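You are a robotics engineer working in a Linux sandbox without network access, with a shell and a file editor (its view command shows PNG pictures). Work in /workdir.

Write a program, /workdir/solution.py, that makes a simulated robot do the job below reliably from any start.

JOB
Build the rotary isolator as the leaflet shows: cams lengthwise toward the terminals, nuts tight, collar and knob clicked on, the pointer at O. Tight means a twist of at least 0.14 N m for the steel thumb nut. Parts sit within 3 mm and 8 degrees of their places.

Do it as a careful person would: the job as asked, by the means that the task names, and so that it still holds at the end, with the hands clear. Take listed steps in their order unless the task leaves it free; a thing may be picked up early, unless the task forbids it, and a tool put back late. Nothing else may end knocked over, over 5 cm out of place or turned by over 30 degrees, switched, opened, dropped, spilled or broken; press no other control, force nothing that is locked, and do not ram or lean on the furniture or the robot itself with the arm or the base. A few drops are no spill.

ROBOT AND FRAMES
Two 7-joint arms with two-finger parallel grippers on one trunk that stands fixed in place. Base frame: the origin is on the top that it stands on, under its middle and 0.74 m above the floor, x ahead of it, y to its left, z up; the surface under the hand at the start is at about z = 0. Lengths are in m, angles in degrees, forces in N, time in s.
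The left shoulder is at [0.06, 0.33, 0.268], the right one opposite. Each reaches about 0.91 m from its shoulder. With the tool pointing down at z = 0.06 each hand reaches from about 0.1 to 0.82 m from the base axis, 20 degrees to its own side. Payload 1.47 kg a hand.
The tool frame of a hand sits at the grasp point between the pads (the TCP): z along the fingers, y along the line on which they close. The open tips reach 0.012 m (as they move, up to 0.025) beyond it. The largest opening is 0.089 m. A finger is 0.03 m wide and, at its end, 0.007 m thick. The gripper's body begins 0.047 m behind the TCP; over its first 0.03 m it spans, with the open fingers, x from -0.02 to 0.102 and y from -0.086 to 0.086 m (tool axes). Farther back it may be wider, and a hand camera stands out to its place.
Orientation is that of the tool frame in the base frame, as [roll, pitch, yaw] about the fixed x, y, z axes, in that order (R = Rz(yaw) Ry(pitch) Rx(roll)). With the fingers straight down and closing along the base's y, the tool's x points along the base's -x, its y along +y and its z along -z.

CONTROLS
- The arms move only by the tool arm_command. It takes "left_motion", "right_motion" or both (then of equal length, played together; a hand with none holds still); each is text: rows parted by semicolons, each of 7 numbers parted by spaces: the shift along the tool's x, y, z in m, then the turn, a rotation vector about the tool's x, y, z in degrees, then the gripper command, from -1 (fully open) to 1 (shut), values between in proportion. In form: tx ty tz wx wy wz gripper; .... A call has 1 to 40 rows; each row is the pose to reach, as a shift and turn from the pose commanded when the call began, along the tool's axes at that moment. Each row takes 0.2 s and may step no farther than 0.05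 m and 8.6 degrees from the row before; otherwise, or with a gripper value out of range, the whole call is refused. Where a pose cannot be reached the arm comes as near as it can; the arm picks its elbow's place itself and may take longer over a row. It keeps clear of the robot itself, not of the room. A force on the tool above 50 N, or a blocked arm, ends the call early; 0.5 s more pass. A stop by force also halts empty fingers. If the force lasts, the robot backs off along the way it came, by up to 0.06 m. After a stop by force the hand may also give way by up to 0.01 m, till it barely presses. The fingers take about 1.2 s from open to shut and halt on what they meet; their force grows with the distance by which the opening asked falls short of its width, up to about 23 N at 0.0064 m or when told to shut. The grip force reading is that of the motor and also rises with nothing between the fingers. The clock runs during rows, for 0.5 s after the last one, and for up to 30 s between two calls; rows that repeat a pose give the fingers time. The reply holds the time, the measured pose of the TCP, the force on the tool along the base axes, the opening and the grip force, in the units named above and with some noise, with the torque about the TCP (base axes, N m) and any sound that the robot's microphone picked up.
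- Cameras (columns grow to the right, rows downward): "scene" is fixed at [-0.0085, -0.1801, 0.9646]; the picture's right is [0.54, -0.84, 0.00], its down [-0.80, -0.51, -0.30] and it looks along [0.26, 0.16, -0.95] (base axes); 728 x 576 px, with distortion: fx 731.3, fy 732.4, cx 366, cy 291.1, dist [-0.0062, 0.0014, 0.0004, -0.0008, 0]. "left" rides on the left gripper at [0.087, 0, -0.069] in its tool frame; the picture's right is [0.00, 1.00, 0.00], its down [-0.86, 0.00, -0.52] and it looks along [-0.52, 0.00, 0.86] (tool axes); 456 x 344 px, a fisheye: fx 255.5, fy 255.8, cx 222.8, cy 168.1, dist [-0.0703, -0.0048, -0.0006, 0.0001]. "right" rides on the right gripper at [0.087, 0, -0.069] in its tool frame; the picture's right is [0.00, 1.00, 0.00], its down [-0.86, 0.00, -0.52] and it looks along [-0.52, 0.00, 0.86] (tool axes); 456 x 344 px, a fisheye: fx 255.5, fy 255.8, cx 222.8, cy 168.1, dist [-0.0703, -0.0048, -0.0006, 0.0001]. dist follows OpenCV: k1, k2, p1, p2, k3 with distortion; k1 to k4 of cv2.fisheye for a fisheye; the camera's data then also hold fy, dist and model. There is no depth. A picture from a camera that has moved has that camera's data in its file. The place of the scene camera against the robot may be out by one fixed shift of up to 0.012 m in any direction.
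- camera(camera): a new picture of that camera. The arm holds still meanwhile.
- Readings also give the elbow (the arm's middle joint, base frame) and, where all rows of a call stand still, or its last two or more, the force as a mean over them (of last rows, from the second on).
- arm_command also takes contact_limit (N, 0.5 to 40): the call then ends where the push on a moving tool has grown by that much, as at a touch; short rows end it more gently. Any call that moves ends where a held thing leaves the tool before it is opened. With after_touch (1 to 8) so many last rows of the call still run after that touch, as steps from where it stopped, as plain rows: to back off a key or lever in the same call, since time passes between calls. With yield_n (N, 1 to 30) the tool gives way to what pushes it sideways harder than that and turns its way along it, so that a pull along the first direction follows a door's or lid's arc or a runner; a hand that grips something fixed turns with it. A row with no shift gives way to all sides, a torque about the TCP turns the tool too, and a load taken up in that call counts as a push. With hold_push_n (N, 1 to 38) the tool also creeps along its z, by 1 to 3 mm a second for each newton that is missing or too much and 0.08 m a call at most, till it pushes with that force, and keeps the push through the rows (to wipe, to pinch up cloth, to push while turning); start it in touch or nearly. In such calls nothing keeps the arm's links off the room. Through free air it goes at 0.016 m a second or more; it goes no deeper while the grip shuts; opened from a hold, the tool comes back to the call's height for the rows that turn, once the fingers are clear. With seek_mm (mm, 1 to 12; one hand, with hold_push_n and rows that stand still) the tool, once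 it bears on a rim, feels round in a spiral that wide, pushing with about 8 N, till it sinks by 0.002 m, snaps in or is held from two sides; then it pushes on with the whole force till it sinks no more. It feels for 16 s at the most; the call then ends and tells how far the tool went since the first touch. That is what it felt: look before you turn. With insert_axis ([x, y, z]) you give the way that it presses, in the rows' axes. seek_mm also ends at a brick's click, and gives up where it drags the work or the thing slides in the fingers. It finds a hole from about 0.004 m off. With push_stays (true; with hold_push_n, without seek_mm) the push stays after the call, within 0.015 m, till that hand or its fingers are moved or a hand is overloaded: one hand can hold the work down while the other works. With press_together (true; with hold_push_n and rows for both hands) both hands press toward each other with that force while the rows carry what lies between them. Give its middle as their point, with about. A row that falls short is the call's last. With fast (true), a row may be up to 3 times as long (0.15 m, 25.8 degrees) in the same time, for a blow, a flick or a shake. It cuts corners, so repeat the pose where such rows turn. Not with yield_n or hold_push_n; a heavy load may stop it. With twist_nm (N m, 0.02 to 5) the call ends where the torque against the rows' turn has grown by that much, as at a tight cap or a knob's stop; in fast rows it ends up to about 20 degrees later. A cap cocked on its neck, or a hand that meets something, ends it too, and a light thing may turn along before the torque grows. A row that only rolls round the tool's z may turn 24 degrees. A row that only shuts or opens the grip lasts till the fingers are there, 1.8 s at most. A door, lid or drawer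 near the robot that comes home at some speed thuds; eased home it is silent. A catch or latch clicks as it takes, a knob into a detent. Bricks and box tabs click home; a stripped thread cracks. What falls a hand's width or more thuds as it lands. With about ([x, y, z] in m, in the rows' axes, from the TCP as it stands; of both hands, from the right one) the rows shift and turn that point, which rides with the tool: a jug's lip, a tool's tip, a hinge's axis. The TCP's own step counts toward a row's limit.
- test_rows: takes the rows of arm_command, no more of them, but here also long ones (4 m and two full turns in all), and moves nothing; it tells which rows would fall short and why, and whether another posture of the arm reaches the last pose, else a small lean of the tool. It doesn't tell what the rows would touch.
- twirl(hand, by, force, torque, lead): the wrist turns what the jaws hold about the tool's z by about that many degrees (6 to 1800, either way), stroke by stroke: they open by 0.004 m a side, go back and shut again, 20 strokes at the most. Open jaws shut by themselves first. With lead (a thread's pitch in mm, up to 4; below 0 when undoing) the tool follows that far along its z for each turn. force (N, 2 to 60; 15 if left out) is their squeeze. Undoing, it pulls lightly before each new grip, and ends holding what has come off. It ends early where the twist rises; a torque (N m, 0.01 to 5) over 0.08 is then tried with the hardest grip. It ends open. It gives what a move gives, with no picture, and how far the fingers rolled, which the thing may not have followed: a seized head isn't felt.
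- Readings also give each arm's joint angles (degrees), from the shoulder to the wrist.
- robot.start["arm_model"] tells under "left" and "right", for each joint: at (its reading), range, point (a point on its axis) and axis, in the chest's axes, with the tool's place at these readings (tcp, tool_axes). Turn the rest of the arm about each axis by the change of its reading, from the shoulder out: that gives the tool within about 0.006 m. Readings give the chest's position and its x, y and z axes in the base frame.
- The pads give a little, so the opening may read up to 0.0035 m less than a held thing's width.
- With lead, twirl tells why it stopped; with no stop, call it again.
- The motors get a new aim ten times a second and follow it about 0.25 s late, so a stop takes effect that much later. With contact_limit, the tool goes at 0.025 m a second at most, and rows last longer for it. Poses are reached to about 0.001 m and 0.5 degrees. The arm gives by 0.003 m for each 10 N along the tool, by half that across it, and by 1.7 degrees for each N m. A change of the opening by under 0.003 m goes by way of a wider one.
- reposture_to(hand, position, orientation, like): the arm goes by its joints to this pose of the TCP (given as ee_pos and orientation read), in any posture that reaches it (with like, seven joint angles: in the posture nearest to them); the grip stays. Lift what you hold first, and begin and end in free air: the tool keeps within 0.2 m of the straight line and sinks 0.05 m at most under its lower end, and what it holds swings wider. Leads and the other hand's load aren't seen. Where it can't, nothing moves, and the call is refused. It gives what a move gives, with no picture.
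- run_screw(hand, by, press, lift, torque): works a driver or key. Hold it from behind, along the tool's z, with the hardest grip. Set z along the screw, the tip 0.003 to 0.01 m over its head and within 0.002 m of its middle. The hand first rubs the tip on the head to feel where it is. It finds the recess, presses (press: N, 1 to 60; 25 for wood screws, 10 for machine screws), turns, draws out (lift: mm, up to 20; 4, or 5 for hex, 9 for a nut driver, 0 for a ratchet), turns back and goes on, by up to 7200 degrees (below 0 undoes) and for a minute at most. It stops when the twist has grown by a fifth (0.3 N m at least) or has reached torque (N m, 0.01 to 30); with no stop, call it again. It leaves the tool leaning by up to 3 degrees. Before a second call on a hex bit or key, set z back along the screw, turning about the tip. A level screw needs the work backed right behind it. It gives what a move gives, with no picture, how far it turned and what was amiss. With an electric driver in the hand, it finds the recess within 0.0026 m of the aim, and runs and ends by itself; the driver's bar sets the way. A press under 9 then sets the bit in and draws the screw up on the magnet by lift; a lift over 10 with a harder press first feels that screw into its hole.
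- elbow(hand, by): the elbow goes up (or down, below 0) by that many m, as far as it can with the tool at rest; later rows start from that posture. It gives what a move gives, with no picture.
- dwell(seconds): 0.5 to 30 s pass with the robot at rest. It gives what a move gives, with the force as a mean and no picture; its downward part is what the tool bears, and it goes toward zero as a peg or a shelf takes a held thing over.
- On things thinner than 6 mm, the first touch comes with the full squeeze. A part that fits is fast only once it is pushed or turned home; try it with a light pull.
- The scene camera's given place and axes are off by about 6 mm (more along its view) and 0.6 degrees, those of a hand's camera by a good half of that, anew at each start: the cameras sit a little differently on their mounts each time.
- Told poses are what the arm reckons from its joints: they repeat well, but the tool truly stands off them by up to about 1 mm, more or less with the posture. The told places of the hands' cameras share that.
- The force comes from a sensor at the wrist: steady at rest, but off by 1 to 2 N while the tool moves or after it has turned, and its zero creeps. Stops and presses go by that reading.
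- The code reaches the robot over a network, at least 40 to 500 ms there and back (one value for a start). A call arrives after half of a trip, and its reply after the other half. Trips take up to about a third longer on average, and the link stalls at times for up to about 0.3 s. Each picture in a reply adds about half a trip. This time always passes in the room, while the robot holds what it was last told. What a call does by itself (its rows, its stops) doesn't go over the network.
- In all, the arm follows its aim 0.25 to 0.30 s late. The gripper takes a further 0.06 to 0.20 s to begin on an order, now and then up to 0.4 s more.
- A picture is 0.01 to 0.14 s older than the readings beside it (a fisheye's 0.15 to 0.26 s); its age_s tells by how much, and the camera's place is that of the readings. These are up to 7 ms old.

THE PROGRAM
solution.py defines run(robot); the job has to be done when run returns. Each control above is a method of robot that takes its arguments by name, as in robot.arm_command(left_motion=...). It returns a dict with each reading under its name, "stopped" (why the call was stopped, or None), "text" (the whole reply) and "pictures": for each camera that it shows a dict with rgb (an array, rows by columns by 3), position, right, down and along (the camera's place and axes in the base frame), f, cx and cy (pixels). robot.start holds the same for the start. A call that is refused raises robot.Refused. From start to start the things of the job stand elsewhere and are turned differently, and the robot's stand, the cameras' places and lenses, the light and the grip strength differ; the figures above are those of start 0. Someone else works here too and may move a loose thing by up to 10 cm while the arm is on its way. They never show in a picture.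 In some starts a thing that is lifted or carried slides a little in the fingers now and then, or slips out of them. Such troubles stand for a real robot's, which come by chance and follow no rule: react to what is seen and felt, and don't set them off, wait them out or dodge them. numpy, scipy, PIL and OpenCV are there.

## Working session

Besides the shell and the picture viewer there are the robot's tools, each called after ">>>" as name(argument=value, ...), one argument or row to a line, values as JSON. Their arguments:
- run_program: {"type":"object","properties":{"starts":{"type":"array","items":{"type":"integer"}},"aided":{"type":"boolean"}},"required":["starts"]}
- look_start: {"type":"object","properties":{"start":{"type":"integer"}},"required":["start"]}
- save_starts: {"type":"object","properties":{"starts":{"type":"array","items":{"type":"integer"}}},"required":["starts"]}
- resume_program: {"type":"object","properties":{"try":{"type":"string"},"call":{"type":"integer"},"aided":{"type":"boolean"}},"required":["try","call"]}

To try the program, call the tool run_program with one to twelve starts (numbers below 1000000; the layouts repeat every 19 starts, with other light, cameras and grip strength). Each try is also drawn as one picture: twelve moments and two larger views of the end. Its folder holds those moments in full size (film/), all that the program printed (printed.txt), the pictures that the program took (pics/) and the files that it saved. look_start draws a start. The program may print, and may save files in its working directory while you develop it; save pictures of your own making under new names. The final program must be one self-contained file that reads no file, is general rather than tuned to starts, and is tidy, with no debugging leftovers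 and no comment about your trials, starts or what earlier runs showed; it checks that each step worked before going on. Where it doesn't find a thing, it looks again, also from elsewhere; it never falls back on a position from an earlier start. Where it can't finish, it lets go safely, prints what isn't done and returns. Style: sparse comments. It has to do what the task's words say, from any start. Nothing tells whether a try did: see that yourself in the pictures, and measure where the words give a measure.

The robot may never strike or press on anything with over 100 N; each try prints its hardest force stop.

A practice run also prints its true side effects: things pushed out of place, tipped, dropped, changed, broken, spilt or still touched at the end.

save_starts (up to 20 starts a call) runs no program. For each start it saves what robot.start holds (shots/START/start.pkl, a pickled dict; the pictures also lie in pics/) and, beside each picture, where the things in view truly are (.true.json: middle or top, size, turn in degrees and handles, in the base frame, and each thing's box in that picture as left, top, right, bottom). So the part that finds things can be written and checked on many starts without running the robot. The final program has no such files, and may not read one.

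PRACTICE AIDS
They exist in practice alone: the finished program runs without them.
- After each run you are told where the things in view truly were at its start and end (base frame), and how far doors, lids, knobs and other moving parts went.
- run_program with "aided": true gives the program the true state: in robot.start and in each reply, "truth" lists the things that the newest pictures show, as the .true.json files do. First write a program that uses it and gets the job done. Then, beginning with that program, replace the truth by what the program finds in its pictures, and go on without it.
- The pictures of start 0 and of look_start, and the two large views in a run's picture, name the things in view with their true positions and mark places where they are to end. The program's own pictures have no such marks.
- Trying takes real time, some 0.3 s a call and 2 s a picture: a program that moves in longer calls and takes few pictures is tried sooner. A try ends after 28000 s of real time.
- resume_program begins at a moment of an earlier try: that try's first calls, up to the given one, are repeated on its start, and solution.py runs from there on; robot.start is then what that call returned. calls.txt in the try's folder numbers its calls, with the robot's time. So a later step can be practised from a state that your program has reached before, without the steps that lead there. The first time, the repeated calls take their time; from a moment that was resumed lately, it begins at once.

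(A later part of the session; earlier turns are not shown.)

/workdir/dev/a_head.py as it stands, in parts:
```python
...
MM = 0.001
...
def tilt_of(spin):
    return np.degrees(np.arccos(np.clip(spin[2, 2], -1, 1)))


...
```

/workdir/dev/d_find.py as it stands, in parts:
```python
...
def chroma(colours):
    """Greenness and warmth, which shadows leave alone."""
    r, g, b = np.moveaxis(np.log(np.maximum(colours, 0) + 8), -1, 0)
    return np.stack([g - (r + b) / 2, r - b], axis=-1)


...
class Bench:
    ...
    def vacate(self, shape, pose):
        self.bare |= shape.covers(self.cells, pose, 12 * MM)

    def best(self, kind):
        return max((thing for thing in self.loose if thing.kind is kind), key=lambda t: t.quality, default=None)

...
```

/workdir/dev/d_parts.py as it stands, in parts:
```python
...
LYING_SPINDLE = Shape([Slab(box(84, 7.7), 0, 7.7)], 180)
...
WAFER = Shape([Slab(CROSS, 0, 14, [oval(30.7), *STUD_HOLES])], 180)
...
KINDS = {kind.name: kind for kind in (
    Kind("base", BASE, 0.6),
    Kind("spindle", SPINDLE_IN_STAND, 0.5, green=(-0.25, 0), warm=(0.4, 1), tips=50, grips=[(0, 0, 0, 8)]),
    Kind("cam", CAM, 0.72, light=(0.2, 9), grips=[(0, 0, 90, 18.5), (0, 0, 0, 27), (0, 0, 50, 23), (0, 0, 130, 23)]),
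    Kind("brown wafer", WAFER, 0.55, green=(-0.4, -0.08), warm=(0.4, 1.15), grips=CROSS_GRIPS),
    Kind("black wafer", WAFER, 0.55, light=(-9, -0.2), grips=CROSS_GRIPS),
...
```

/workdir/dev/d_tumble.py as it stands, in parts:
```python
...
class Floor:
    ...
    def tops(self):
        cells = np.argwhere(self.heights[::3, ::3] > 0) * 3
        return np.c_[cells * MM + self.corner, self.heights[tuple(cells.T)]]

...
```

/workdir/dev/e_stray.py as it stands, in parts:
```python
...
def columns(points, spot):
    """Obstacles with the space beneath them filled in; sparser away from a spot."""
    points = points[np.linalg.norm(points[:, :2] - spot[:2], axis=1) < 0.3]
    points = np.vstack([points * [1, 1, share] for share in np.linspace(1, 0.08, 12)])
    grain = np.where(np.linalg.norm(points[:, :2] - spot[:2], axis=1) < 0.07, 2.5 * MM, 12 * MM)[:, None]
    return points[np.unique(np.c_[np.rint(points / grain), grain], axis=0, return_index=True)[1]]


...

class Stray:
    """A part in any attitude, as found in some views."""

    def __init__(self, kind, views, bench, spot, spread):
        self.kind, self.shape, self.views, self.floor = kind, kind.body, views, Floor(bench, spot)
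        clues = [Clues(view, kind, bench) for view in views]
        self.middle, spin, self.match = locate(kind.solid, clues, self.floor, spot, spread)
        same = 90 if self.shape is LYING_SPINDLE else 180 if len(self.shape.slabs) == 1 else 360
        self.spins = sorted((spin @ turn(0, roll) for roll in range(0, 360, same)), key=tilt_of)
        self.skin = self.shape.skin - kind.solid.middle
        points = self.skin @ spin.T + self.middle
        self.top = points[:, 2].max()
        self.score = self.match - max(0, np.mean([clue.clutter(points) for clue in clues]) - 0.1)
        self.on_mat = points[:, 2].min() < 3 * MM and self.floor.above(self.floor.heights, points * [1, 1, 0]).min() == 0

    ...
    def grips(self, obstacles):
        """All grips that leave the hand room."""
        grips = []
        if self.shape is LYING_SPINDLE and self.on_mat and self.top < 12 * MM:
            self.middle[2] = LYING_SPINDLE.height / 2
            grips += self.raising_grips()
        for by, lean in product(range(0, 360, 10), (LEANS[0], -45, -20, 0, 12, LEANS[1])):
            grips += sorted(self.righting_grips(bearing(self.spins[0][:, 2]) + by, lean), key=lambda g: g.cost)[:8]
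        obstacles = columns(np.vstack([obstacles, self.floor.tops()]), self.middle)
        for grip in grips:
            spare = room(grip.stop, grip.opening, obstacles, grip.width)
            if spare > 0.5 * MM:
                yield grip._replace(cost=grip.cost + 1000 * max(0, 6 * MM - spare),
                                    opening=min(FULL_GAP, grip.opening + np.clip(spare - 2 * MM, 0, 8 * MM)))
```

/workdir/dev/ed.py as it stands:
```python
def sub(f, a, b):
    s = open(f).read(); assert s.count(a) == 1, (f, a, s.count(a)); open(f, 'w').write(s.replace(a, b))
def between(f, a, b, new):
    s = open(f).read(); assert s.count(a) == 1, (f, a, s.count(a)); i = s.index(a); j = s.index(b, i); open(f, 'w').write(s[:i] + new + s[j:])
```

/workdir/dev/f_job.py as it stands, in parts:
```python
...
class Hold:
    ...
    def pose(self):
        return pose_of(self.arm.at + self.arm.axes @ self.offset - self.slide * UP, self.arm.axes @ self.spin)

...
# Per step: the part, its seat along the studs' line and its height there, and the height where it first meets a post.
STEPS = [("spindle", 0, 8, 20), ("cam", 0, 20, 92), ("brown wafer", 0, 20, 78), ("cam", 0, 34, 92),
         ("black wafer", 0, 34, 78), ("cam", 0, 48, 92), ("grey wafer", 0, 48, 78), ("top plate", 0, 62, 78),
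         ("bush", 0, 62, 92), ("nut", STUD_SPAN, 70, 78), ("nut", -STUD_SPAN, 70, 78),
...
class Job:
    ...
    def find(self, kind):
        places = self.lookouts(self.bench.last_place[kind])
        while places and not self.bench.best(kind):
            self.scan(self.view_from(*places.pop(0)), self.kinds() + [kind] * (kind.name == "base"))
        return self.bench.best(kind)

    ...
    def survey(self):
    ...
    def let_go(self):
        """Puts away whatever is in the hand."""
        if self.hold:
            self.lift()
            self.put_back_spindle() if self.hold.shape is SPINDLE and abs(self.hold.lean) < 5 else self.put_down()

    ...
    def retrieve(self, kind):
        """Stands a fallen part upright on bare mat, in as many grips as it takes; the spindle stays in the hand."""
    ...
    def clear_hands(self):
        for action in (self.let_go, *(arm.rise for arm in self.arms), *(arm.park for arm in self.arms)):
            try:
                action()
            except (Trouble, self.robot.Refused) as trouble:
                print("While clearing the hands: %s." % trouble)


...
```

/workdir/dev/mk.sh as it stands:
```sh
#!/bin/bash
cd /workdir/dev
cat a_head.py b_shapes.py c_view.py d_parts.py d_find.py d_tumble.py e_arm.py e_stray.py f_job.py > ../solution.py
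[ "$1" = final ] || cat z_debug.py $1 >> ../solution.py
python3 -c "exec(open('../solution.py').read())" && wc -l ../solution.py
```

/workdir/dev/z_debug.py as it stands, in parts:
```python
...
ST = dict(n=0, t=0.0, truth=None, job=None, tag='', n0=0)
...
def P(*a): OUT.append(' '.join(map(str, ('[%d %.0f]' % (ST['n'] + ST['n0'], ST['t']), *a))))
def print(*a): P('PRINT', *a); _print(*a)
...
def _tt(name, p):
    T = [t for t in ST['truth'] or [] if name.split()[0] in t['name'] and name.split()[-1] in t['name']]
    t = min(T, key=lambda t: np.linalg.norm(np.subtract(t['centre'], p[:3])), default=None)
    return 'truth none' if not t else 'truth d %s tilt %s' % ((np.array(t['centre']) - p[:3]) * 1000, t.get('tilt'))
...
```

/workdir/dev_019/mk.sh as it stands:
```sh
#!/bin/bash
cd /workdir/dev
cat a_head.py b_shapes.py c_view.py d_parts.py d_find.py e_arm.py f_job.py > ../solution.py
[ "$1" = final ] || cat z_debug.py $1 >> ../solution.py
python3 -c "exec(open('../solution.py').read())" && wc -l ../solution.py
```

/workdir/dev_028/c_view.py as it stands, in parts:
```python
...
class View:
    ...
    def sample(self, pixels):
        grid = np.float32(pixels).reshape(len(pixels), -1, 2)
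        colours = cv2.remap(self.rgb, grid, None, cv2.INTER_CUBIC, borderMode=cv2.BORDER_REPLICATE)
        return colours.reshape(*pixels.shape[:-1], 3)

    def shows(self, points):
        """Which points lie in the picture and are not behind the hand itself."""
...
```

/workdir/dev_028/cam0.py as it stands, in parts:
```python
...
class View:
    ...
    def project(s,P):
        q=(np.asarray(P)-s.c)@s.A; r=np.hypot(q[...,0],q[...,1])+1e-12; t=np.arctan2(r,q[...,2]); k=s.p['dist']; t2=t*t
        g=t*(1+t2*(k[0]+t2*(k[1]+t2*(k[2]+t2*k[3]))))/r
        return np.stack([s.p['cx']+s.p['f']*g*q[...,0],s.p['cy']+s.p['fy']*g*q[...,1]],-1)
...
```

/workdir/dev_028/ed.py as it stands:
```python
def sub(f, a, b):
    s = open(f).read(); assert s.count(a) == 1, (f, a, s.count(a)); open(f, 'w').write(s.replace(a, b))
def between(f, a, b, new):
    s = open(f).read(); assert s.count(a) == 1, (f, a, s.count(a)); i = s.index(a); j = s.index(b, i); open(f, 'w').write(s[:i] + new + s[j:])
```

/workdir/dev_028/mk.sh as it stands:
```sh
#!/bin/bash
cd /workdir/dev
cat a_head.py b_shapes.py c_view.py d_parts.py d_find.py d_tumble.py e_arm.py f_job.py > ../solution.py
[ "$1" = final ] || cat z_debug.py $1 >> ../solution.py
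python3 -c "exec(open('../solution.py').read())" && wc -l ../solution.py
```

```bash
cd /workdir/dev; cp -r /workdir/dev /workdir/dev_032 && rm /workdir/dev_032/cases.pkl; python3 - <<'E'
from ed import *
sub('e_stray.py','''class Stray:
''','''def copper(views, middle, spin):
    """How much some views speak for (+) or against (-) a wafer's contact strips being on its top face."""
    votes = 0
    for view, y in product(views, (-21, 21)):
        points = middle + MM * np.array([(x, y, 7) for x in (0, -9, 9)]) @ spin.T
        sight = view.eye - points[0]
        if view.shows(points).all() and sight @ spin[:, 2] > 0.25 * np.linalg.norm(sight):
            warmth = chroma(view.sample(view.project(points)))[:, 1]
            votes += min(1, np.abs(warmth[1:] - warmth[0]).min() / 0.07 - 1)
    return votes


class Stray:
''')
sub('e_stray.py','''        self.skin = self.shape.skin''','''        if self.shape is WAFER:
            self.spins = [max(self.spins, key=lambda spin: copper(views, self.middle, spin))]
        self.skin = self.shape.skin''')
sub('e_stray.py','''        obstacles = columns(np.vstack([obstacles, self.floor.tops()]), self.middle)
''','''        obstacles = columns(np.vstack([obstacles, self.floor.tops()]), self.middle)
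        if self.shape is not LYING_SPINDLE:
            # A post that the part is threaded on passes between the fingers.
            obstacles = obstacles[np.linalg.norm(obstacles[:, :2] - self.middle[:2], axis=1) > 13 * MM]
''')
E
cat > h7.py <<'E'


# ---- harness: turn each wafer over and back
_copper = copper
def copper(views, middle, spin):
    v = _copper(views, middle, spin); P('COPPER tilt %.0f votes %.1f' % (tilt_of(spin), v))
    return v * ST.get('sign', 1)
def _build(job):
    job.survey()
    names = ['brown wafer', 'black wafer', 'grey wafer']
    k = int(1e6 * abs(job.arms[0].mount[0])) % 3
    for name in (names[k:] + names[:k])[:2]:
        kind = KINDS[name]
        for ST['sign'] in (-1, 1):
            thing = job.find(kind); job.bench.loose.remove(thing); job.bench.vacate(thing.shape, thing.pose)
            job.astray = thing.pose[:3]
            try:
                for _ in range(4):
                    try: job.let_go(); job.retrieve(kind); break
                    except (Again, Halted) as e: print('again', e)
                print('OK', name, ST['sign'], _tt(name, job.bench.best(kind).pose))
            except (Trouble, job.robot.Refused) as e:
                print('FAILED', name, e); job.clear_hands(); job.hold = job.astray = None; break
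Job.build = _build
E
./mk.sh h7.py
```

```text
1915 ../solution.py
```

>>> run_program(
  starts=[1,2,3,4],
  aided=true,
)

```text
start 1: the program ran to its end; ended at 828 s after 386 calls; force stops 0; side effects: none; picture: runs/033_start1/film.png
truly, at the start (base frame, m): square spindle middle [0.415, -0.095, 0.046], turned -90.0 degrees; brown contact wafer middle [0.412, 0.281, 0.007], turned -118.0 degrees; white cam middle [0.17, -0.049, 0.007], turned 155.0 degrees; black contact wafer middle [0.203, 0.313, 0.007], turned 53.0 degrees; white cam middle [0.164, -0.096, 0.007], turned -53.0 degrees; grey contact wafer middle [0.234, -0.012, 0.007], turned -88.0 degrees; white cam middle [0.096, -0.232, 0.007], turned 109.0 degrees; top plate middle [0.425, 0.1, 0.004], turned 155.0 degrees; brass bush middle [0.123, 0.17, 0.008], turned 4.0 degrees; steel thumb nut middle [0.359, -0.159, 0.007], turned 144.0 degrees; steel thumb nut middle [0.428, -0.313, 0.007], turned 103.0 degrees; orange collar middle [0.43, -0.18, 0.011], turned -76.0 degrees; red pointer knob middle [0.297, -0.144, 0.016], turned 14.0 degrees; red lead middle [0.342, -0.38, 0.003]; red plug middle [0.223, -0.356, 0.006], turned -90.0 degrees; detent hub middle [0.325, 0.02, 0.012], turned to 0.0 degrees (shut 0.0, open 90.0)
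truly, at the end (base frame, m): square spindle middle [0.415, -0.095, 0.046], turned -90.0 degrees; brown contact wafer middle [0.412, 0.281, 0.007], turned -118.0 degrees; white cam middle [0.17, -0.049, 0.007], turned 155.0 degrees; black contact wafer middle [0.29, 0.236, 0.007], turned 53.0 degrees; white cam middle [0.164, -0.096, 0.007], turned -53.0 degrees; grey contact wafer middle [0.181, 0.052, 0.007], turned 39.0 degrees; white cam middle [0.096, -0.232, 0.007], turned 109.0 degrees; top plate middle [0.425, 0.1, 0.004], turned 155.0 degrees; brass bush middle [0.123, 0.17, 0.008], turned 4.0 degrees; steel thumb nut middle [0.359, -0.159, 0.007], turned 144.0 degrees; steel thumb nut middle [0.428, -0.313, 0.007], turned 103.0 degrees; orange collar middle [0.43, -0.18, 0.011], turned -76.0 degrees; red pointer knob middle [0.297, -0.144, 0.016], turned 14.0 degrees; red plug middle [0.223, -0.404, 0.006], turned -90.0 degrees; yellow plug middle [0.223, -0.454, 0.006], turned -90.0 degrees; red plug middle [0.223, -0.356, 0.006], turned -90.0 degrees
truly, parts that move: detent hub turns from 0 (shut) to 90 (open) degrees: 0 at the start, 0 to 0 on the way, 0 at the end
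again the left hand fell short
again the black wafer slipped out of the fingers
OK black wafer -1 truth d [-0.3 -0.8  7. ] tilt 180
OK black wafer 1 truth d [-0.6  0.1  7. ] tilt 0
OK grey wafer -1 truth d [ 0.4 -0.2  7. ] tilt 180
OK grey wafer 1 truth d [0.1 0.7 7. ] tilt 0
The isolator is built.

start 2: the program ran to its end; ended at 963 s after 409 calls; force stops 0; side effects: none; picture: runs/033_start2/film.png
truly, at the start (base frame, m): square spindle middle [0.415, 0.005, 0.046], turned -90.0 degrees; brown contact wafer middle [0.434, 0.337, 0.007], turned -3.0 degrees; white cam middle [0.311, -0.057, 0.007], turned -70.0 degrees; black contact wafer middle [0.183, 0.244, 0.007], turned -7.0 degrees; white cam middle [0.242, 0.001, 0.007], turned -73.0 degrees; grey contact wafer middle [0.448, 0.105, 0.007], turned -95.0 degrees; white cam middle [0.207, -0.116, 0.007], turned -143.0 degrees; top plate middle [0.188, 0.127, 0.004], turned 101.0 degrees; brass bush middle [0.099, 0.032, 0.008], turned 171.0 degrees; steel thumb nut middle [0.352, 0.016, 0.007], turned 64.0 degrees; steel thumb nut middle [0.314, -0.186, 0.007], turned -121.0 degrees; orange collar middle [0.411, -0.065, 0.011], turned -148.0 degrees; red pointer knob middle [0.389, -0.156, 0.016], turned -53.0 degrees; detent hub middle [0.325, 0.12, 0.012], turned to 0.0 degrees (shut 0.0, open 90.0); leaflet middle [0.61, 0.031, 0.133], turned -91.0 degrees; red lead middle [0.342, -0.28, 0.003]
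truly, at the end (base frame, m): square spindle middle [0.415, 0.005, 0.046], turned -90.0 degrees; brown contact wafer middle [0.44, 0.385, 0.007], turned 83.0 degrees; white cam middle [0.311, -0.057, 0.007], turned -70.0 degrees; black contact wafer middle [0.321, 0.31, 0.007], turned 101.0 degrees; white cam middle [0.242, 0.001, 0.007], turned -73.0 degrees; grey contact wafer middle [0.448, 0.105, 0.007], turned -95.0 degrees; white cam middle [0.207, -0.116, 0.007], turned -143.0 degrees; top plate middle [0.188, 0.127, 0.004], turned 101.0 degrees; steel thumb nut middle [0.352, 0.016, 0.007], turned 64.0 degrees; steel thumb nut middle [0.314, -0.186, 0.007], turned -121.0 degrees; orange collar middle [0.411, -0.065, 0.011], turned -148.0 degrees; red pointer knob middle [0.389, -0.156, 0.016], turned -53.0 degrees; yellow plug middle [0.223, -0.402, 0.006], turned -90.0 degrees; yellow plug middle [0.223, -0.354, 0.006], turned -90.0 degrees; yellow lead middle [0.342, -0.378, 0.003]; red plug middle [0.223, -0.304, 0.006], turned -90.0 degrees
truly, parts that move: detent hub turns from 0 (shut) to 90 (open) degrees: 0 at the start, 0 to 0 on the way, 0 at the end
again the brown wafer slipped out of the fingers
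OK brown wafer -1 truth d [-0.2  0.5  7. ] tilt 180
OK brown wafer 1 truth d [0.1 0.2 7. ] tilt 0
OK black wafer -1 truth d [0.7 0.1 7. ] tilt 180
OK black wafer 1 truth d [0.5 0.4 7. ] tilt 0
The isolator is built.

start 3: the program ran to its end; ended at 2403 s after 1129 calls; force stops 1, the hardest at 50 N; side effects: none; picture: runs/033_start3/film.png
truly, at the start (base frame, m): square spindle middle [0.415, 0.005, 0.046], turned -90.0 degrees; brown contact wafer middle [0.325, 0.426, 0.007], turned 120.0 degrees; white cam middle [0.261, 0.016, 0.007], turned -51.0 degrees; black contact wafer middle [0.19, 0.111, 0.007], turned 24.0 degrees; white cam middle [0.228, -0.061, 0.007], turned -139.0 degrees; grey contact wafer middle [0.257, 0.255, 0.007], turned -75.0 degrees; white cam middle [0.074, -0.075, 0.007], turned 113.0 degrees; top plate middle [0.439, 0.195, 0.004], turned 91.0 degrees; brass bush middle [0.11, 0.209, 0.008], turned -104.0 degrees; steel thumb nut middle [0.395, 0.051, 0.007], turned 176.0 degrees; steel thumb nut middle [0.274, -0.195, 0.007], turned 119.0 degrees; orange collar middle [0.407, -0.074, 0.011], turned -7.0 degrees; red pointer knob middle [0.392, -0.207, 0.016], turned 0.0 degrees; detent hub middle [0.325, 0.12, 0.012], turned to 0.0 degrees (shut 0.0, open 90.0); leaflet middle [0.607, 0.057, 0.133], turned -87.0 degrees; red lead middle [0.342, -0.28, 0.003]
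truly, at the end (base frame, m): square spindle middle [0.415, 0.005, 0.046], turned -90.0 degrees; brown contact wafer middle [0.325, 0.426, 0.007], turned 120.0 degrees; white cam middle [0.261, 0.016, 0.007], turned -51.0 degrees; black contact wafer middle [0.131, 0.055, 0.007], turned 24.0 degrees; white cam middle [0.228, -0.061, 0.007], turned -139.0 degrees; grey contact wafer middle [0.304, 0.281, 0.007], turned -85.0 degrees; white cam middle [0.074, -0.075, 0.007], turned 113.0 degrees; top plate middle [0.439, 0.195, 0.004], turned 91.0 degrees; brass bush middle [0.11, 0.209, 0.008], turned -104.0 degrees; steel thumb nut middle [0.395, 0.051, 0.007], turned 176.0 degrees; steel thumb nut middle [0.274, -0.195, 0.007], turned 119.0 degrees; orange collar middle [0.407, -0.074, 0.011], turned -7.0 degrees; red pointer knob middle [0.392, -0.207, 0.016], turned 0.0 degrees; yellow plug middle [0.223, -0.402, 0.006], turned -90.0 degrees; yellow plug middle [0.223, -0.354, 0.006], turned -90.0 degrees; yellow lead middle [0.342, -0.378, 0.003]
truly, parts that move: detent hub turns from 0 (shut) to 90 (open) degrees: 0 at the start, 0 to 0 on the way, 0 at the end
again the left hand was stopped on its way
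FAILED black wafer the black wafer was not found
OK grey wafer -1 truth d [ 0.  -0.4  7. ] tilt 180
FAILED grey wafer the grey wafer was not found
The isolator is built.

start 4: the program ran to its end; ended at 699 s after 296 calls; force stops 0; side effects: switch pole2 is still touched; picture: runs/033_start4/film.png
truly, at the start (base frame, m): square spindle middle [0.415, -0.145, 0.046], turned -90.0 degrees; brown contact wafer middle [0.341, 0.168, 0.007], turned 68.0 degrees; white cam middle [0.35, -0.175, 0.007], turned -97.0 degrees; black contact wafer middle [0.16, 0.155, 0.007], turned 33.0 degrees; white cam middle [0.185, -0.135, 0.007], turned -107.0 degrees; grey contact wafer middle [0.154, 0.008, 0.007], turned -9.0 degrees; white cam middle [0.126, -0.187, 0.007], turned -112.0 degrees; top plate middle [0.433, -0.027, 0.004], turned 85.0 degrees; brass bush middle [0.156, -0.06, 0.008], turned -93.0 degrees; steel thumb nut middle [0.269, -0.165, 0.007], turned -101.0 degrees; steel thumb nut middle [0.129, -0.239, 0.007], turned 58.0 degrees; orange collar middle [0.361, -0.285, 0.011], turned 178.0 degrees; red pointer knob middle [0.361, -0.361, 0.016], turned 122.0 degrees; leaflet middle [0.592, -0.057, 0.133], turned -92.0 degrees; detent hub middle [0.325, -0.03, 0.012], turned to 0.0 degrees (shut 0.0, open 90.0); red lead middle [0.342, -0.43, 0.003]
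truly, at the end (base frame, m): square spindle middle [0.415, -0.145, 0.046], turned -90.0 degrees; brown contact wafer middle [0.395, 0.28, 0.007], turned -113.0 degrees; white cam middle [0.35, -0.175, 0.007], turned -97.0 degrees; black contact wafer middle [0.16, 0.155, 0.007], turned 33.0 degrees; white cam middle [0.185, -0.135, 0.007], turned -107.0 degrees; grey contact wafer middle [0.276, -0.426, 0.255], turned -110.0 degrees; white cam middle [0.126, -0.187, 0.007], turned -112.0 degrees; top plate middle [0.433, -0.027, 0.004], turned 85.0 degrees; brass bush middle [0.156, -0.06, 0.008], turned -93.0 degrees; steel thumb nut middle [0.269, -0.165, 0.007], turned -101.0 degrees; steel thumb nut middle [0.129, -0.239, 0.007], turned 58.0 degrees; orange collar middle [0.361, -0.285, 0.011], turned 178.0 degrees; red pointer knob middle [0.361, -0.361, 0.016], turned 122.0 degrees; red plug middle [0.223, -0.406, 0.006], turned -90.0 degrees; red plug middle [0.223, -0.454, 0.006], turned -90.0 degrees; red lead middle [0.342, -0.43, 0.003]
truly, parts that move: detent hub turns from 0 (shut) to 90 (open) degrees: 0 at the start, 0 to 0 on the way, 0 at the end
FAILED grey wafer there is no room to put the grey wafer down
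While clearing the hands: there is no room to put the grey wafer down.
again the brown wafer slipped out of the fingers
OK brown wafer -1 truth d [0.6 0.4 7. ] tilt 180
OK brown wafer 1 truth d [-0.   0.3  7. ] tilt 0
The isolator is built.
```

```bash
cd /workdir/runs; for s in 1 2 4; do echo == $s; grep -E "PRINT|FAILED|HALTED|REFUSED|INSPECT|STRAY|SEIZE|SET ON|AT REST|DOUBT|FALL|end;|left the tool|release|passed its" 033_start$s/out.txt | cut -c1-200; done
```

```text
== 1
[71 128] HALTED ('the left hand fell short',)
[71 128] PRINT again the left hand fell short
[90 152] INSPECT black wafer [206.4 313.3  10. ] spread 39 -> [203.4 313.    6.5] tilt 180 match 1.05 score 1.05 mat 1 views 3 z [116, 116, 116] truth d [-0.4  0.   0.5] tilt 0
[91 152] STRAY PLAN left cost 27.0 [209.7 319.9  27.8] [47.9 25. ] wrist 52 w 54 o 75 WAFER
[95 178] SEIZE True gap 0.054 upright lean -155 J [ 36.7 -66.8 -62.9 170.  -34.9  79.4  69. ]
[97 180] SET ON MAT [300.3 318.9  56.1] [ 77.3 -65. ] wrist 80
[99 188] release black wafer [303.7 333.3  47.6] [ -69.9 -147.2   89.8] F [ 0.  -0.1  0.7]
[119 218] INSPECT black wafer [291.4 339.   10. ] spread 39 -> [305.  340.6  47.2] tilt 90 match 0.48 score 0.48 mat 1 views 3 z [116, 115, 115] truth d [-0.   0.4 -0.2] tilt 90
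[120 218] STRAY PLAN left cost 4.0 [309.1 357.4  67.2] [76.3 25. ] wrist 70 w 54 o 71 WAFER
[124 247] SEIZE True gap 0.054 upright lean -65 J [ 37.5 -41.7 -63.9 159.2 -17.9  57.3  73.2]
[126 249] SET ON MAT [301.8 334.9  25.4] [ 80.8 -65. ] wrist 80
[127 251] arm_c {} at [302.4 334.9 179.7] part z 150.9 F [-0.3, 0.1, 0.0] gap 0.0 J7 109.0 Tz 0.0 | stopped in row 8 (left hand): the held thing left the tool; the commanded pose is now the measured o
[127 251] HALTED ('the left hand was stopped on its way',)
[132 258] PRINT again the black wafer slipped out of the fingers
[149 283] INSPECT black wafer [287.9 267.5  10. ] spread 39 -> [287.2 265.2   7.2] tilt 1 match 1.06 score 1.06 mat 1 views 3 z [116, 116, 116] truth d [-0.2 -0.2 -0.2] tilt 180
[149 283] AT REST [287.3 265.8   0. ] [75.5  0.   0. ]
[149 283] PRINT OK black wafer -1 truth d [-0.3 -0.8  7. ] tilt 180
[166 320] INSPECT black wafer [288.  265.6  10. ] spread 39 -> [287.  265.4   7. ] tilt 179 match 1.08 score 1.08 mat 1 views 3 z [116, 116, 117] truth d [-0.  -0.4 -0. ] tilt 180
[167 320] STRAY PLAN left cost 26.5 [288.7 274.6  27.8] [439.7  25. ] wrist 93 w 54 o 75 WAFER
[171 348] SEIZE True gap 0.054 upright lean -155 J [ 30.  -39.6 -42.4 170.5  -1.7  47.4  77. ]
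[173 349] SET ON MAT [277.  218.   56.3] [ 52.6 -65. ] wrist 80
[175 358] release black wafer [286.2 229.7  47.2] [ 29.9 -22.7  89.8] F [ 0.  -0.2  0.5]
[195 388] INSPECT black wafer [277.  241.4  10. ] spread 39 -> [290.4 236.5  47.1] tilt 90 match 0.55 score 0.55 mat 1 views 3 z [116, 115, 115] truth d [-0.4 -0.5 -0.1] tilt 90
[196 388] STRAY PLAN left cost 4.0 [300.8 250.3  67.1] [52.8 25. ] wrist 71 w 54 o 72 WAFER
[200 417] SEIZE True gap 0.054 upright lean -65 J [ 40.  -25.5 -38.9 159.4   6.6  54.8  54.1]
[202 419] SET ON MAT [277.7 218.9  25.4] [ 52.6 -65. ] wrist 80
[204 427] release black wafer [290.2 234.6   0.1] [-127.6   -0.     0.1] F [-0.1  0.3  0.3]
[224 457] INSPECT black wafer [278.3 217.9  10. ] spread 39 -> [290.4 235.7   7.2] tilt 1 match 1.02 score 1.02 mat 1 views 3 z [115, 115, 116] truth d [-0.4  0.3 -0.2] tilt 0
[238 490] INSPECT black wafer [290.4 235.7   7.2] spread 10 -> [290.2 235.7   6.7] tilt 0 match 1.03 score 1.03 mat 1 views 3 z [116, 116, 116] truth d [-0.2  0.3  0.3] tilt 0
[238 490] AT REST [290.6 235.9   0. ] [52.8  0.   0. ]
[238 490] PRINT OK black wafer 1 truth d [-0.6  0.1  7. ] tilt 0
[255 522] INSPECT grey wafer [233.6 -12.5  10. ] spread 39 -> [233.6 -12.4   7. ] tilt 179 match 1.13 score 1.13 mat 1 views 3 z [116, 116, 116] truth d [ 0.4  0.4 -0. ] tilt 0
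[256 522] STRAY PLAN left cost 26.0 [233.7 -21.7  27.8] [-89.7  25. ] wrist -26 w 54 o 68 WAFER
[260 548] SEIZE True gap 0.054 upright lean -155 J [105.5  17.2 -39.  121.1   1.   68.2 -24.5]
[262 549] SET ON MAT [200.9  68.1  56.4] [-140.5  -65. ] wrist -79
[264 558] release grey wafer [190.5  59.6  46.9] [-159.3  -18.7   89.6] F [ 0.2 -0.5  0.3]
[283 586] INSPECT grey wafer [180.1  67.4  10. ] spread 39 -> [184.6  55.   47.7] tilt 90 match 0.62 score 0.62 mat 1 views 3 z [136, 116, 236] truth d [ 0.4 -0.  -0.7] tilt 90
[284 586] STRAY PLAN left cost 8.8 [184.6  55.   75.7] [-140.6    0. ] wrist -75 w 54 o 65 WAFER
[288 611] SEIZE True gap 0.054 upright lean -91 J [104.4 -29.2 -41.1 158.5 -25.7  47.3 -55.7]
[290 612] SET ON MAT [204.6  71.1  38.2] [-140.5  -65. ] wrist -80
[292 620] release grey wafer [187.7  56.6  19.5] [ 39.3   0.1 -25.2] F [0.  0.3 1.8]
[311 648] INSPECT grey wafer [186.   53.7  10. ] spread 39 -> [185.6  54.1   7.1] tilt 1 match 1.09 score 1.09 mat 1 views 3 z [135, 116, 236] truth d [ 0.4 -0.1 -0.1] tilt 180
[311 648] AT REST [185.6  54.2   0. ] [39.1  0.   0. ]
[311 648] PRINT OK grey wafer -1 truth d [ 0.4 -0.2  7. ] tilt 180
[327 682] INSPECT grey wafer [185.2  54.3  10. ] spread 39 -> [185.2  54.3   7.9] tilt 176 match 1.08 score 1.08 mat 1 views 3 z [136, 115, 236] truth d [ 0.8 -0.3 -0.9] tilt 180
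[328 682] STRAY PLAN left cost 26.5 [192.1  60.6  27.8] [402.5  25. ] wrist 106 w 54 o 74 WAFER
[332 711] SEIZE True gap 0.054 upright lean -154 J [ 66.5 -21.2 -17.1 163.   30.4  40.1  69.1]
[335 713] SET ON MAT [193.6  73.   56.4] [-115.5  -65. ] wrist -53
[337 725] release grey wafer [188.   60.8  47.5] [-89.6  25.8  89.3] F [ 0.5 -0.2  0.7]
[356 752] INSPECT grey wafer [179.1  64.9  10. ] spread 39 -> [184.1  53.1  47.1] tilt 90 match 0.55 score 0.55 mat 1 views 3 z [146, 115, 236] truth d [ 0.9 -0.1 -0.1] tilt 90
[357 752] STRAY PLAN left cost 3.8 [177.   37.3  67.1] [-114.4   25. ] wrist -46 w 54 o 71 WAFER
[361 777] SEIZE True gap 0.054 upright lean -65 J [ 83.   -2.9  -5.1 141.1 -16.7  63.1 -26.2]
[363 779] SET ON MAT [200.8  68.   25.4] [-140.5  -65. ] wrist -79
[365 787] release grey wafer [185.1  55.1   0. ] [-140.7    0.1    0.5] F [0.  0.1 0.6]
[384 814] INSPECT grey wafer [181.   51.3  10. ] spread 39 -> [180.5  51.1   8.3] tilt 3 match 1.04 score 1.04 mat 1 views 3 z [156, 146, 235] truth d [ 0.5  0.9 -1.3] tilt 0
[384 814] AT REST [180.9  51.3   0. ] [39.3  0.   0. ]
[384 814] PRINT OK grey wafer 1 truth d [0.1 0.7 7. ] tilt 0
[384 814] PRINT The isolator is built.
[386 828] end; real 1091 s, 71 pictures
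== 2
[79 157] INSPECT brown wafer [434.8 336.8  10. ] spread 39 -> [433.7 336.3   8.1] tilt 179 match 1.13 score 1.13 mat 1 views 3 z [116, 116, 126] truth d [ 0.3  0.7 -1.1] tilt 0
[80 157] STRAY PLAN left cost 26.3 [443.  336.5  27.8] [361.4  25. ] wrist 0 w 54 o 74 WAFER
[84 183] SEIZE True gap 0.0539 upright lean -156 J [-34.2  16.5  34.8 120.6  -8.3  71.2   7.4]
[86 184] SET ON MAT [435.3 320.3  56.4] [ 76.5 -65. ] wrist 78
[87 188] arm_c {} at [436.4 321.4 169.1] part z 153.1 F [0.1, -0.4, 0.3] gap 0.0 J7 57.0 Tz 0.0 | stopped in row 11 (left hand): the held thing left the tool; the commanded pose is now the measured on
[87 188] HALTED ('the left hand was stopped on its way',)
[91 193] PRINT again the brown wafer slipped out of the fingers
[108 221] INSPECT brown wafer [443.  330.2  10. ] spread 39 -> [441.5 330.4   7.9] tilt 179 match 1.14 score 1.14 mat 1 views 3 z [115, 116, 136] truth d [ 0.5  0.6 -0.9] tilt 0
[109 221] STRAY PLAN left cost 25.0 [448.7 336.3  27.8] [39.5 25. ] wrist 39 w 54 o 72 WAFER
[113 250] SEIZE True gap 0.0539 upright lean -155 J [-32.1  12.9  25.  124.2   8.7  65.6  27.8]
[115 251] SET ON MAT [435.4 320.6  56. ] [ 76.5 -65. ] wrist 78
[117 260] release brown wafer [438.7 333.8  48.1] [-127.   156.3   89.8] F [ 0.  -0.1  0.4]
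[137 294] INSPECT brown wafer [428.3 340.7  10. ] spread 39 -> [440.4 341.1  47.5] tilt 90 match 0.76 score 0.76 mat 1 views 3 z [116, 116, 116] truth d [-0.4  0.9 -0.5] tilt 90
[138 294] STRAY PLAN left cost 3.9 [444.4 357.9  67.5] [76.5 25. ] wrist 72 w 54 o 71 WAFER
[142 324] SEIZE True gap 0.0539 upright lean -65 J [-29.    3.9  13.9 134.3  25.1  57.2  45. ]
[144 326] SET ON MAT [436.  334.9  25.4] [ 78.8 -65. ] wrist 78
[146 334] release brown wafer [440.4 354.5  -0. ] [78.6 -0.1  0.2] F [ 0.5 -0.2  1.5]
[166 368] INSPECT brown wafer [440.9 356.2  10. ] spread 39 -> [440.1 354.6   8.3] tilt 2 match 1.12 score 1.12 mat 1 views 3 z [116, 116, 146] truth d [-0.1  0.4 -1.3] tilt 180
[166 368] AT REST [440.2 354.5   0. ] [78.5  0.   0. ]
[166 368] PRINT OK brown wafer -1 truth d [-0.2  0.5  7. ] tilt 180
[183 407] INSPECT brown wafer [441.2 355.7  10. ] spread 39 -> [440.  354.8   8. ] tilt 179 match 1.13 score 1.13 mat 1 views 3 z [116, 115, 146] truth d [-0.   0.2 -1. ] tilt 180
[184 407] STRAY PLAN left cost 25.5 [441.5 364.1  27.8] [81. 25.] wrist 76 w 54 o 73 WAFER
[188 436] SEIZE True gap 0.0539 upright lean -154 J [-35.3   3.7  19.2 136.3  26.4  54.4  46.8]
[190 438] SET ON MAT [436.9 350.6  56.6] [ 81. -65.] wrist 78
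[192 447] release brown wafer [439.4 363.   47.4] [-115.7   16.5  -89.2] F [ 0.  -0.2  0.4]
[212 480] INSPECT brown wafer [427.3 369.6  10. ] spread 39 -> [440.4 370.7  47.5] tilt 90 match 0.75 score 0.75 mat 1 views 3 z [115, 116, 115] truth d [-0.4  0.3 -0.5] tilt 90
[213 480] STRAY PLAN left cost 4.0 [443.2 387.8  67.5] [80.8 25. ] wrist 72 w 54 o 71 WAFER
[217 509] SEIZE True gap 0.0539 upright lean -65 J [-34.2   4.2  14.8 133.9  24.8  57.1  45.2]
[219 511] SET ON MAT [437.6 364.6  25.4] [ 83.2 -65. ] wrist 78
[221 520] release brown wafer [439.8 384.9   2. ] [83.4  0.1 -0.1] F [ 0.1 -0.1 -0.4]
[241 554] INSPECT brown wafer [440.6 385.5  10. ] spread 39 -> [440.  385.1   8.1] tilt 1 match 1.13 score 1.13 mat 1 views 3 z [116, 116, 116] truth d [-0.  -0.1 -1.1] tilt 0
[241 554] AT REST [439.9 384.8   0. ] [83.3  0.   0. ]
[241 554] PRINT OK brown wafer 1 truth d [0.1 0.2 7. ] tilt 0
[259 596] INSPECT black wafer [184.8 243.3  10. ] spread 39 -> [183.4 244.1   7.4] tilt 180 match 1.06 score 1.06 mat 1 views 3 z [117, 116, 116] truth d [-0.4 -0.1 -0.4] tilt 0
[260 596] STRAY PLAN left cost 25.4 [192.7 243.4  27.8] [355.8  25. ] wrist 29 w 54 o 73 WAFER
[264 623] SEIZE True gap 0.0539 upright lean -155 J [ 80.2 -60.2 -63.9 165.  -35.4  80.8  55.2]
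[266 624] SET ON MAT [303.7 300.8  56.5] [-86.5 -65. ] wrist -80
[268 634] release black wafer [304.5 287.   47.9] [ -88.7 -177.7  -89.4] F [-0.2  0.3  0.4]
[288 668] INSPECT black wafer [292.1 272.1  10. ] spread 39 -> [305.4 270.4  47.6] tilt 91 match 0.54 score 0.54 mat 1 views 3 z [116, 116, 116] truth d [-0.4  0.6 -0.6] tilt 90
[289 668] STRAY PLAN left cost 4.2 [305.6 265.8  63.2] [-88.6  12. ] wrist -74 w 54 o 68 WAFER
[293 694] SEIZE True gap 0.0542 upright lean -79 J [ 66.1 -37.8 -45.8 162.5 -42.6  61.  -34. ]
[295 696] SET ON MAT [304.1 294.2  26.2] [-86.5 -65. ] wrist -78
[297 704] release black wafer [305.7 281.5  10.8] [ 93.6   0.  -13.5] F [0.2 0.  1.2]
[317 738] INSPECT black wafer [304.6 280.3  10. ] spread 39 -> [303.6 281.1   7.2] tilt 0 match 1.09 score 1.09 mat 1 views 3 z [116, 116, 116] truth d [ 0.4 -0.1 -0.2] tilt 180
[317 738] AT REST [303.3 280.9   0. ] [93.7  0.   0. ]
[317 738] PRINT OK black wafer -1 truth d [0.7 0.1 7. ] tilt 180
[334 778] INSPECT black wafer [304.7 281.   10. ] spread 39 -> [303.8 281.2   7.2] tilt 179 match 1.09 score 1.09 mat 1 views 3 z [116, 116, 116] truth d [ 0.2 -0.2 -0.2] tilt 180
[335 778] STRAY PLAN left cost 26.4 [302.6 290.4  27.8] [97.1 25. ] wrist 106 w 54 o 74 WAFER
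[339 807] SEIZE True gap 0.0539 upright lean -156 J [ 12.7 -37.5 -25.9 173.3  14.3  42.5  78.2]
[342 808] SET ON MAT [289.5 281.1  56.8] [ 41.9 -65. ] wrist 54
[344 818] release black wafer [300.2 289.8  47.6] [-114.5 -156.5   89.5] F [ 0.1 -0.2  0.6]
[364 851] INSPECT black wafer [290.1 294.6  10. ] spread 39 -> [305.8 295.1  47.4] tilt 90 match 0.53 score 0.53 mat 1 views 3 z [116, 115, 115] truth d [ 0.2 -0.1 -0.4] tilt 90
[365 851] STRAY PLAN left cost 3.9 [318.6 306.8  67.4] [42.1 25. ] wrist 47 w 54 o 71 WAFER
[369 875] SEIZE True gap 0.0539 upright lean -65 J [ 50.5 -24.2 -57.5 152.2  -4.5  61.   44.1]
[371 877] SET ON MAT [316.3 329.7  25.5] [-79.4 -64.5] wrist -79
[373 888] release black wafer [320.8 309.8   0.4] [-79.    0.2  -0.2] F [-0.3 -0.2  0.9]
[393 922] INSPECT black wafer [325.2 287.8  10. ] spread 39 -> [320.6 309.7   7.8] tilt 1 match 1.04 score 1.04 mat 1 views 3 z [116, 115, 115] truth d [ 0.4  0.3 -0.8] tilt 0
[407 953] INSPECT black wafer [320.6 309.7   7.8] spread 10 -> [320.6 309.7   7.6] tilt 1 match 1.01 score 1.01 mat 1 views 3 z [115, 115, 116] truth d [ 0.4  0.3 -0.6] tilt 0
[407 953] AT REST [320.5 309.6   0. ] [100.8   0.    0. ]
[407 953] PRINT OK black wafer 1 truth d [0.5 0.4 7. ] tilt 0
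[407 953] PRINT The isolator is built.
[409 962] end; real 1191 s, 73 pictures
== 4
[74 144] INSPECT grey wafer [154.7   9.   10. ] spread 39 -> [154.4   8.8   7.1] tilt 179 match 1.14 score 1.14 mat 1 views 3 z [235, 236, 116] truth d [-0.4 -0.8 -0.1] tilt 0
[75 144] STRAY PLAN right cost 25.1 [163.6   7.1  27.8] [349.7  25. ] wrist -83 w 54 o 71 WAFER
[79 169] SEIZE True gap 0.0544 upright lean -154 J [ 37.8  -3.6  22.9 144.5  32.1  52.2  47.9]
[81 170] SET ON MAT [195.8  17.1  56.4] [121.1 -65. ] wrist 52
[83 182] release grey wafer [188.7  29.9  47.9] [-60.9   2.2 -89. ] F [ 0.3 -0.1  0.1]
[104 218] INSPECT grey wafer [179.6  47.1  10. ] spread 39 -> [184.9  34.4  47. ] tilt 90 match 0.53 score 0.53 mat 1 views 3 z [156, 156, 235] truth d [ 0.1 -0.4  0. ] tilt 90
[106 236] STRAY PLAN right cost 3.8 [175.8  49.1  67. ] [121.8  25. ] wrist 49 w 54 o 71 WAFER
[110 252] SEIZE True gap 0.0541 upright lean -65 J [-33.7 -25.4 111.4 125.3   6.7  63.2 -49.9]
[113 254] PRINT FAILED grey wafer there is no room to put the grey wafer down
[116 257] PRINT While clearing the hands: there is no room to put the grey wafer down.
[134 291] INSPECT brown wafer [340.8 167.6  10. ] spread 39 -> [340.8 168.2   7.2] tilt 179 match 1.17 score 1.17 mat 1 views 3 z [116, 116, 116] truth d [ 0.2 -0.2 -0.2] tilt 0
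[135 291] STRAY PLAN left cost 25.1 [344.3 176.8  27.8] [68.2 25. ] wrist 97 w 54 o 72 WAFER
[139 320] SEIZE True gap 0.0541 upright lean -156 J [-58.8 -37.   70.7 151.   63.4  72.2  35.8]
[140 322] arm_c {} at [344.3 176.6 167.7] part z 152.0 F [-0.3, -0.1, -0.2] gap 0.0 J7 41.1 Tz 0.01 | stopped in row 4 (left hand): the held thing left the tool; the commanded pose is now the measured
[140 322] HALTED ('the left hand was stopped on its way',)
[144 328] PRINT again the brown wafer slipped out of the fingers
[161 356] INSPECT brown wafer [368. 241.  10.] spread 39 -> [367.5 243.3   7. ] tilt 179 match 1.18 score 1.18 mat 1 views 3 z [116, 116, 116] truth d [ 0.5 -0.3 -0. ] tilt 0
[162 356] STRAY PLAN left cost 25.8 [366.2 234.   27.8] [262.  25.] wrist -81 w 54 o 73 WAFER
[166 382] SEIZE True gap 0.0544 upright lean -155 J [-35.  -21.1  66.9 151.   -5.5  47.1 -65.1]
[168 384] SET ON MAT [353.7 217.1  56. ] [ 57.7 -65. ] wrist 79
[170 396] release brown wafer [360.9 229.   51.8] [58.1  0.5 89.7] F [0.1 0.1 0.6]
[190 429] INSPECT brown wafer [350.6 235.7  10. ] spread 39 -> [364.1 233.1  46.9] tilt 90 match 0.82 score 0.82 mat 1 views 3 z [116, 116, 116] truth d [-0.1 -0.1  0.1] tilt 90
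[191 429] STRAY PLAN left cost 4.0 [373.4 247.7  66.9] [57.2 25. ] wrist 72 w 54 o 71 WAFER
[195 458] SEIZE True gap 0.0541 upright lean -65 J [ -5.   -6.5   6.9 146.   26.6  57.   41. ]
[197 459] SET ON MAT [370.4 232.7  25.5] [ 61.  -64.7] wrist 78
[199 468] release brown wafer [380.2 250.1   0.1] [-119.1   -0.2   -0. ] F [-0.1  0.4  0.5]
[219 501] INSPECT brown wafer [380.3 249.9  10. ] spread 39 -> [380.4 249.8   7.6] tilt 1 match 1.21 score 1.21 mat 1 views 3 z [116, 116, 116] truth d [ 0.6  0.2 -0.6] tilt 180
[219 501] AT REST [380.4 249.6   0. ] [60.3  0.   0. ]
[219 501] PRINT OK brown wafer -1 truth d [0.6 0.4 7. ] tilt 180
[236 541] INSPECT brown wafer [380.8 249.7  10. ] spread 39 -> [380.3 249.6   7.5] tilt 179 match 1.20 score 1.20 mat 1 views 3 z [116, 116, 115] truth d [ 0.7  0.4 -0.5] tilt 180
[237 541] STRAY PLAN left cost 25.4 [385.3 257.4  27.8] [57.8 25. ] wrist 70 w 54 o 73 WAFER
[241 569] SEIZE True gap 0.0544 upright lean -154 J [ -5.3  -3.5   5.6 144.1  25.9  56.2  40.3]
[243 571] SET ON MAT [370.6 246.2  56.4] [ 63.5 -65. ] wrist 79
[245 579] release brown wafer [376.9 259.3  48. ] [ 48.5 -14.8  89.3] F [0.  0.2 0.4]
[265 613] INSPECT brown wafer [367.8 266.4  10. ] spread 39 -> [381.6 264.5  47. ] tilt 90 match 0.77 score 0.77 mat 1 views 3 z [115, 115, 115] truth d [0.4 0.5 0. ] tilt 90
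[266 613] STRAY PLAN left cost 3.8 [389.5 279.9  67. ] [62.9 25. ] wrist 72 w 54 o 71 WAFER
[270 643] SEIZE True gap 0.0541 upright lean -65 J [ -3.6  -4.8  -0.1 144.2  25.6  56.9  42.1]
[272 644] SET ON MAT [387.1 261.9  25.5] [ 66.5 -64.8] wrist 78
[274 653] release brown wafer [395.  280.2   0. ] [-113.6   -0.     0.1] F [0.2 0.2 2.2]
[294 686] INSPECT brown wafer [394.8 280.1  10. ] spread 39 -> [395.5 279.6   7.2] tilt 0 match 1.17 score 1.17 mat 1 views 3 z [116, 116, 116] truth d [-0.5  0.4 -0.2] tilt 0
[294 686] AT REST [395.  279.7   0. ] [66.  0.  0.]
[294 686] PRINT OK brown wafer 1 truth d [-0.   0.3  7. ] tilt 0
[294 686] PRINT The isolator is built.
[296 699] end; real 1056 s, 54 pictures
```

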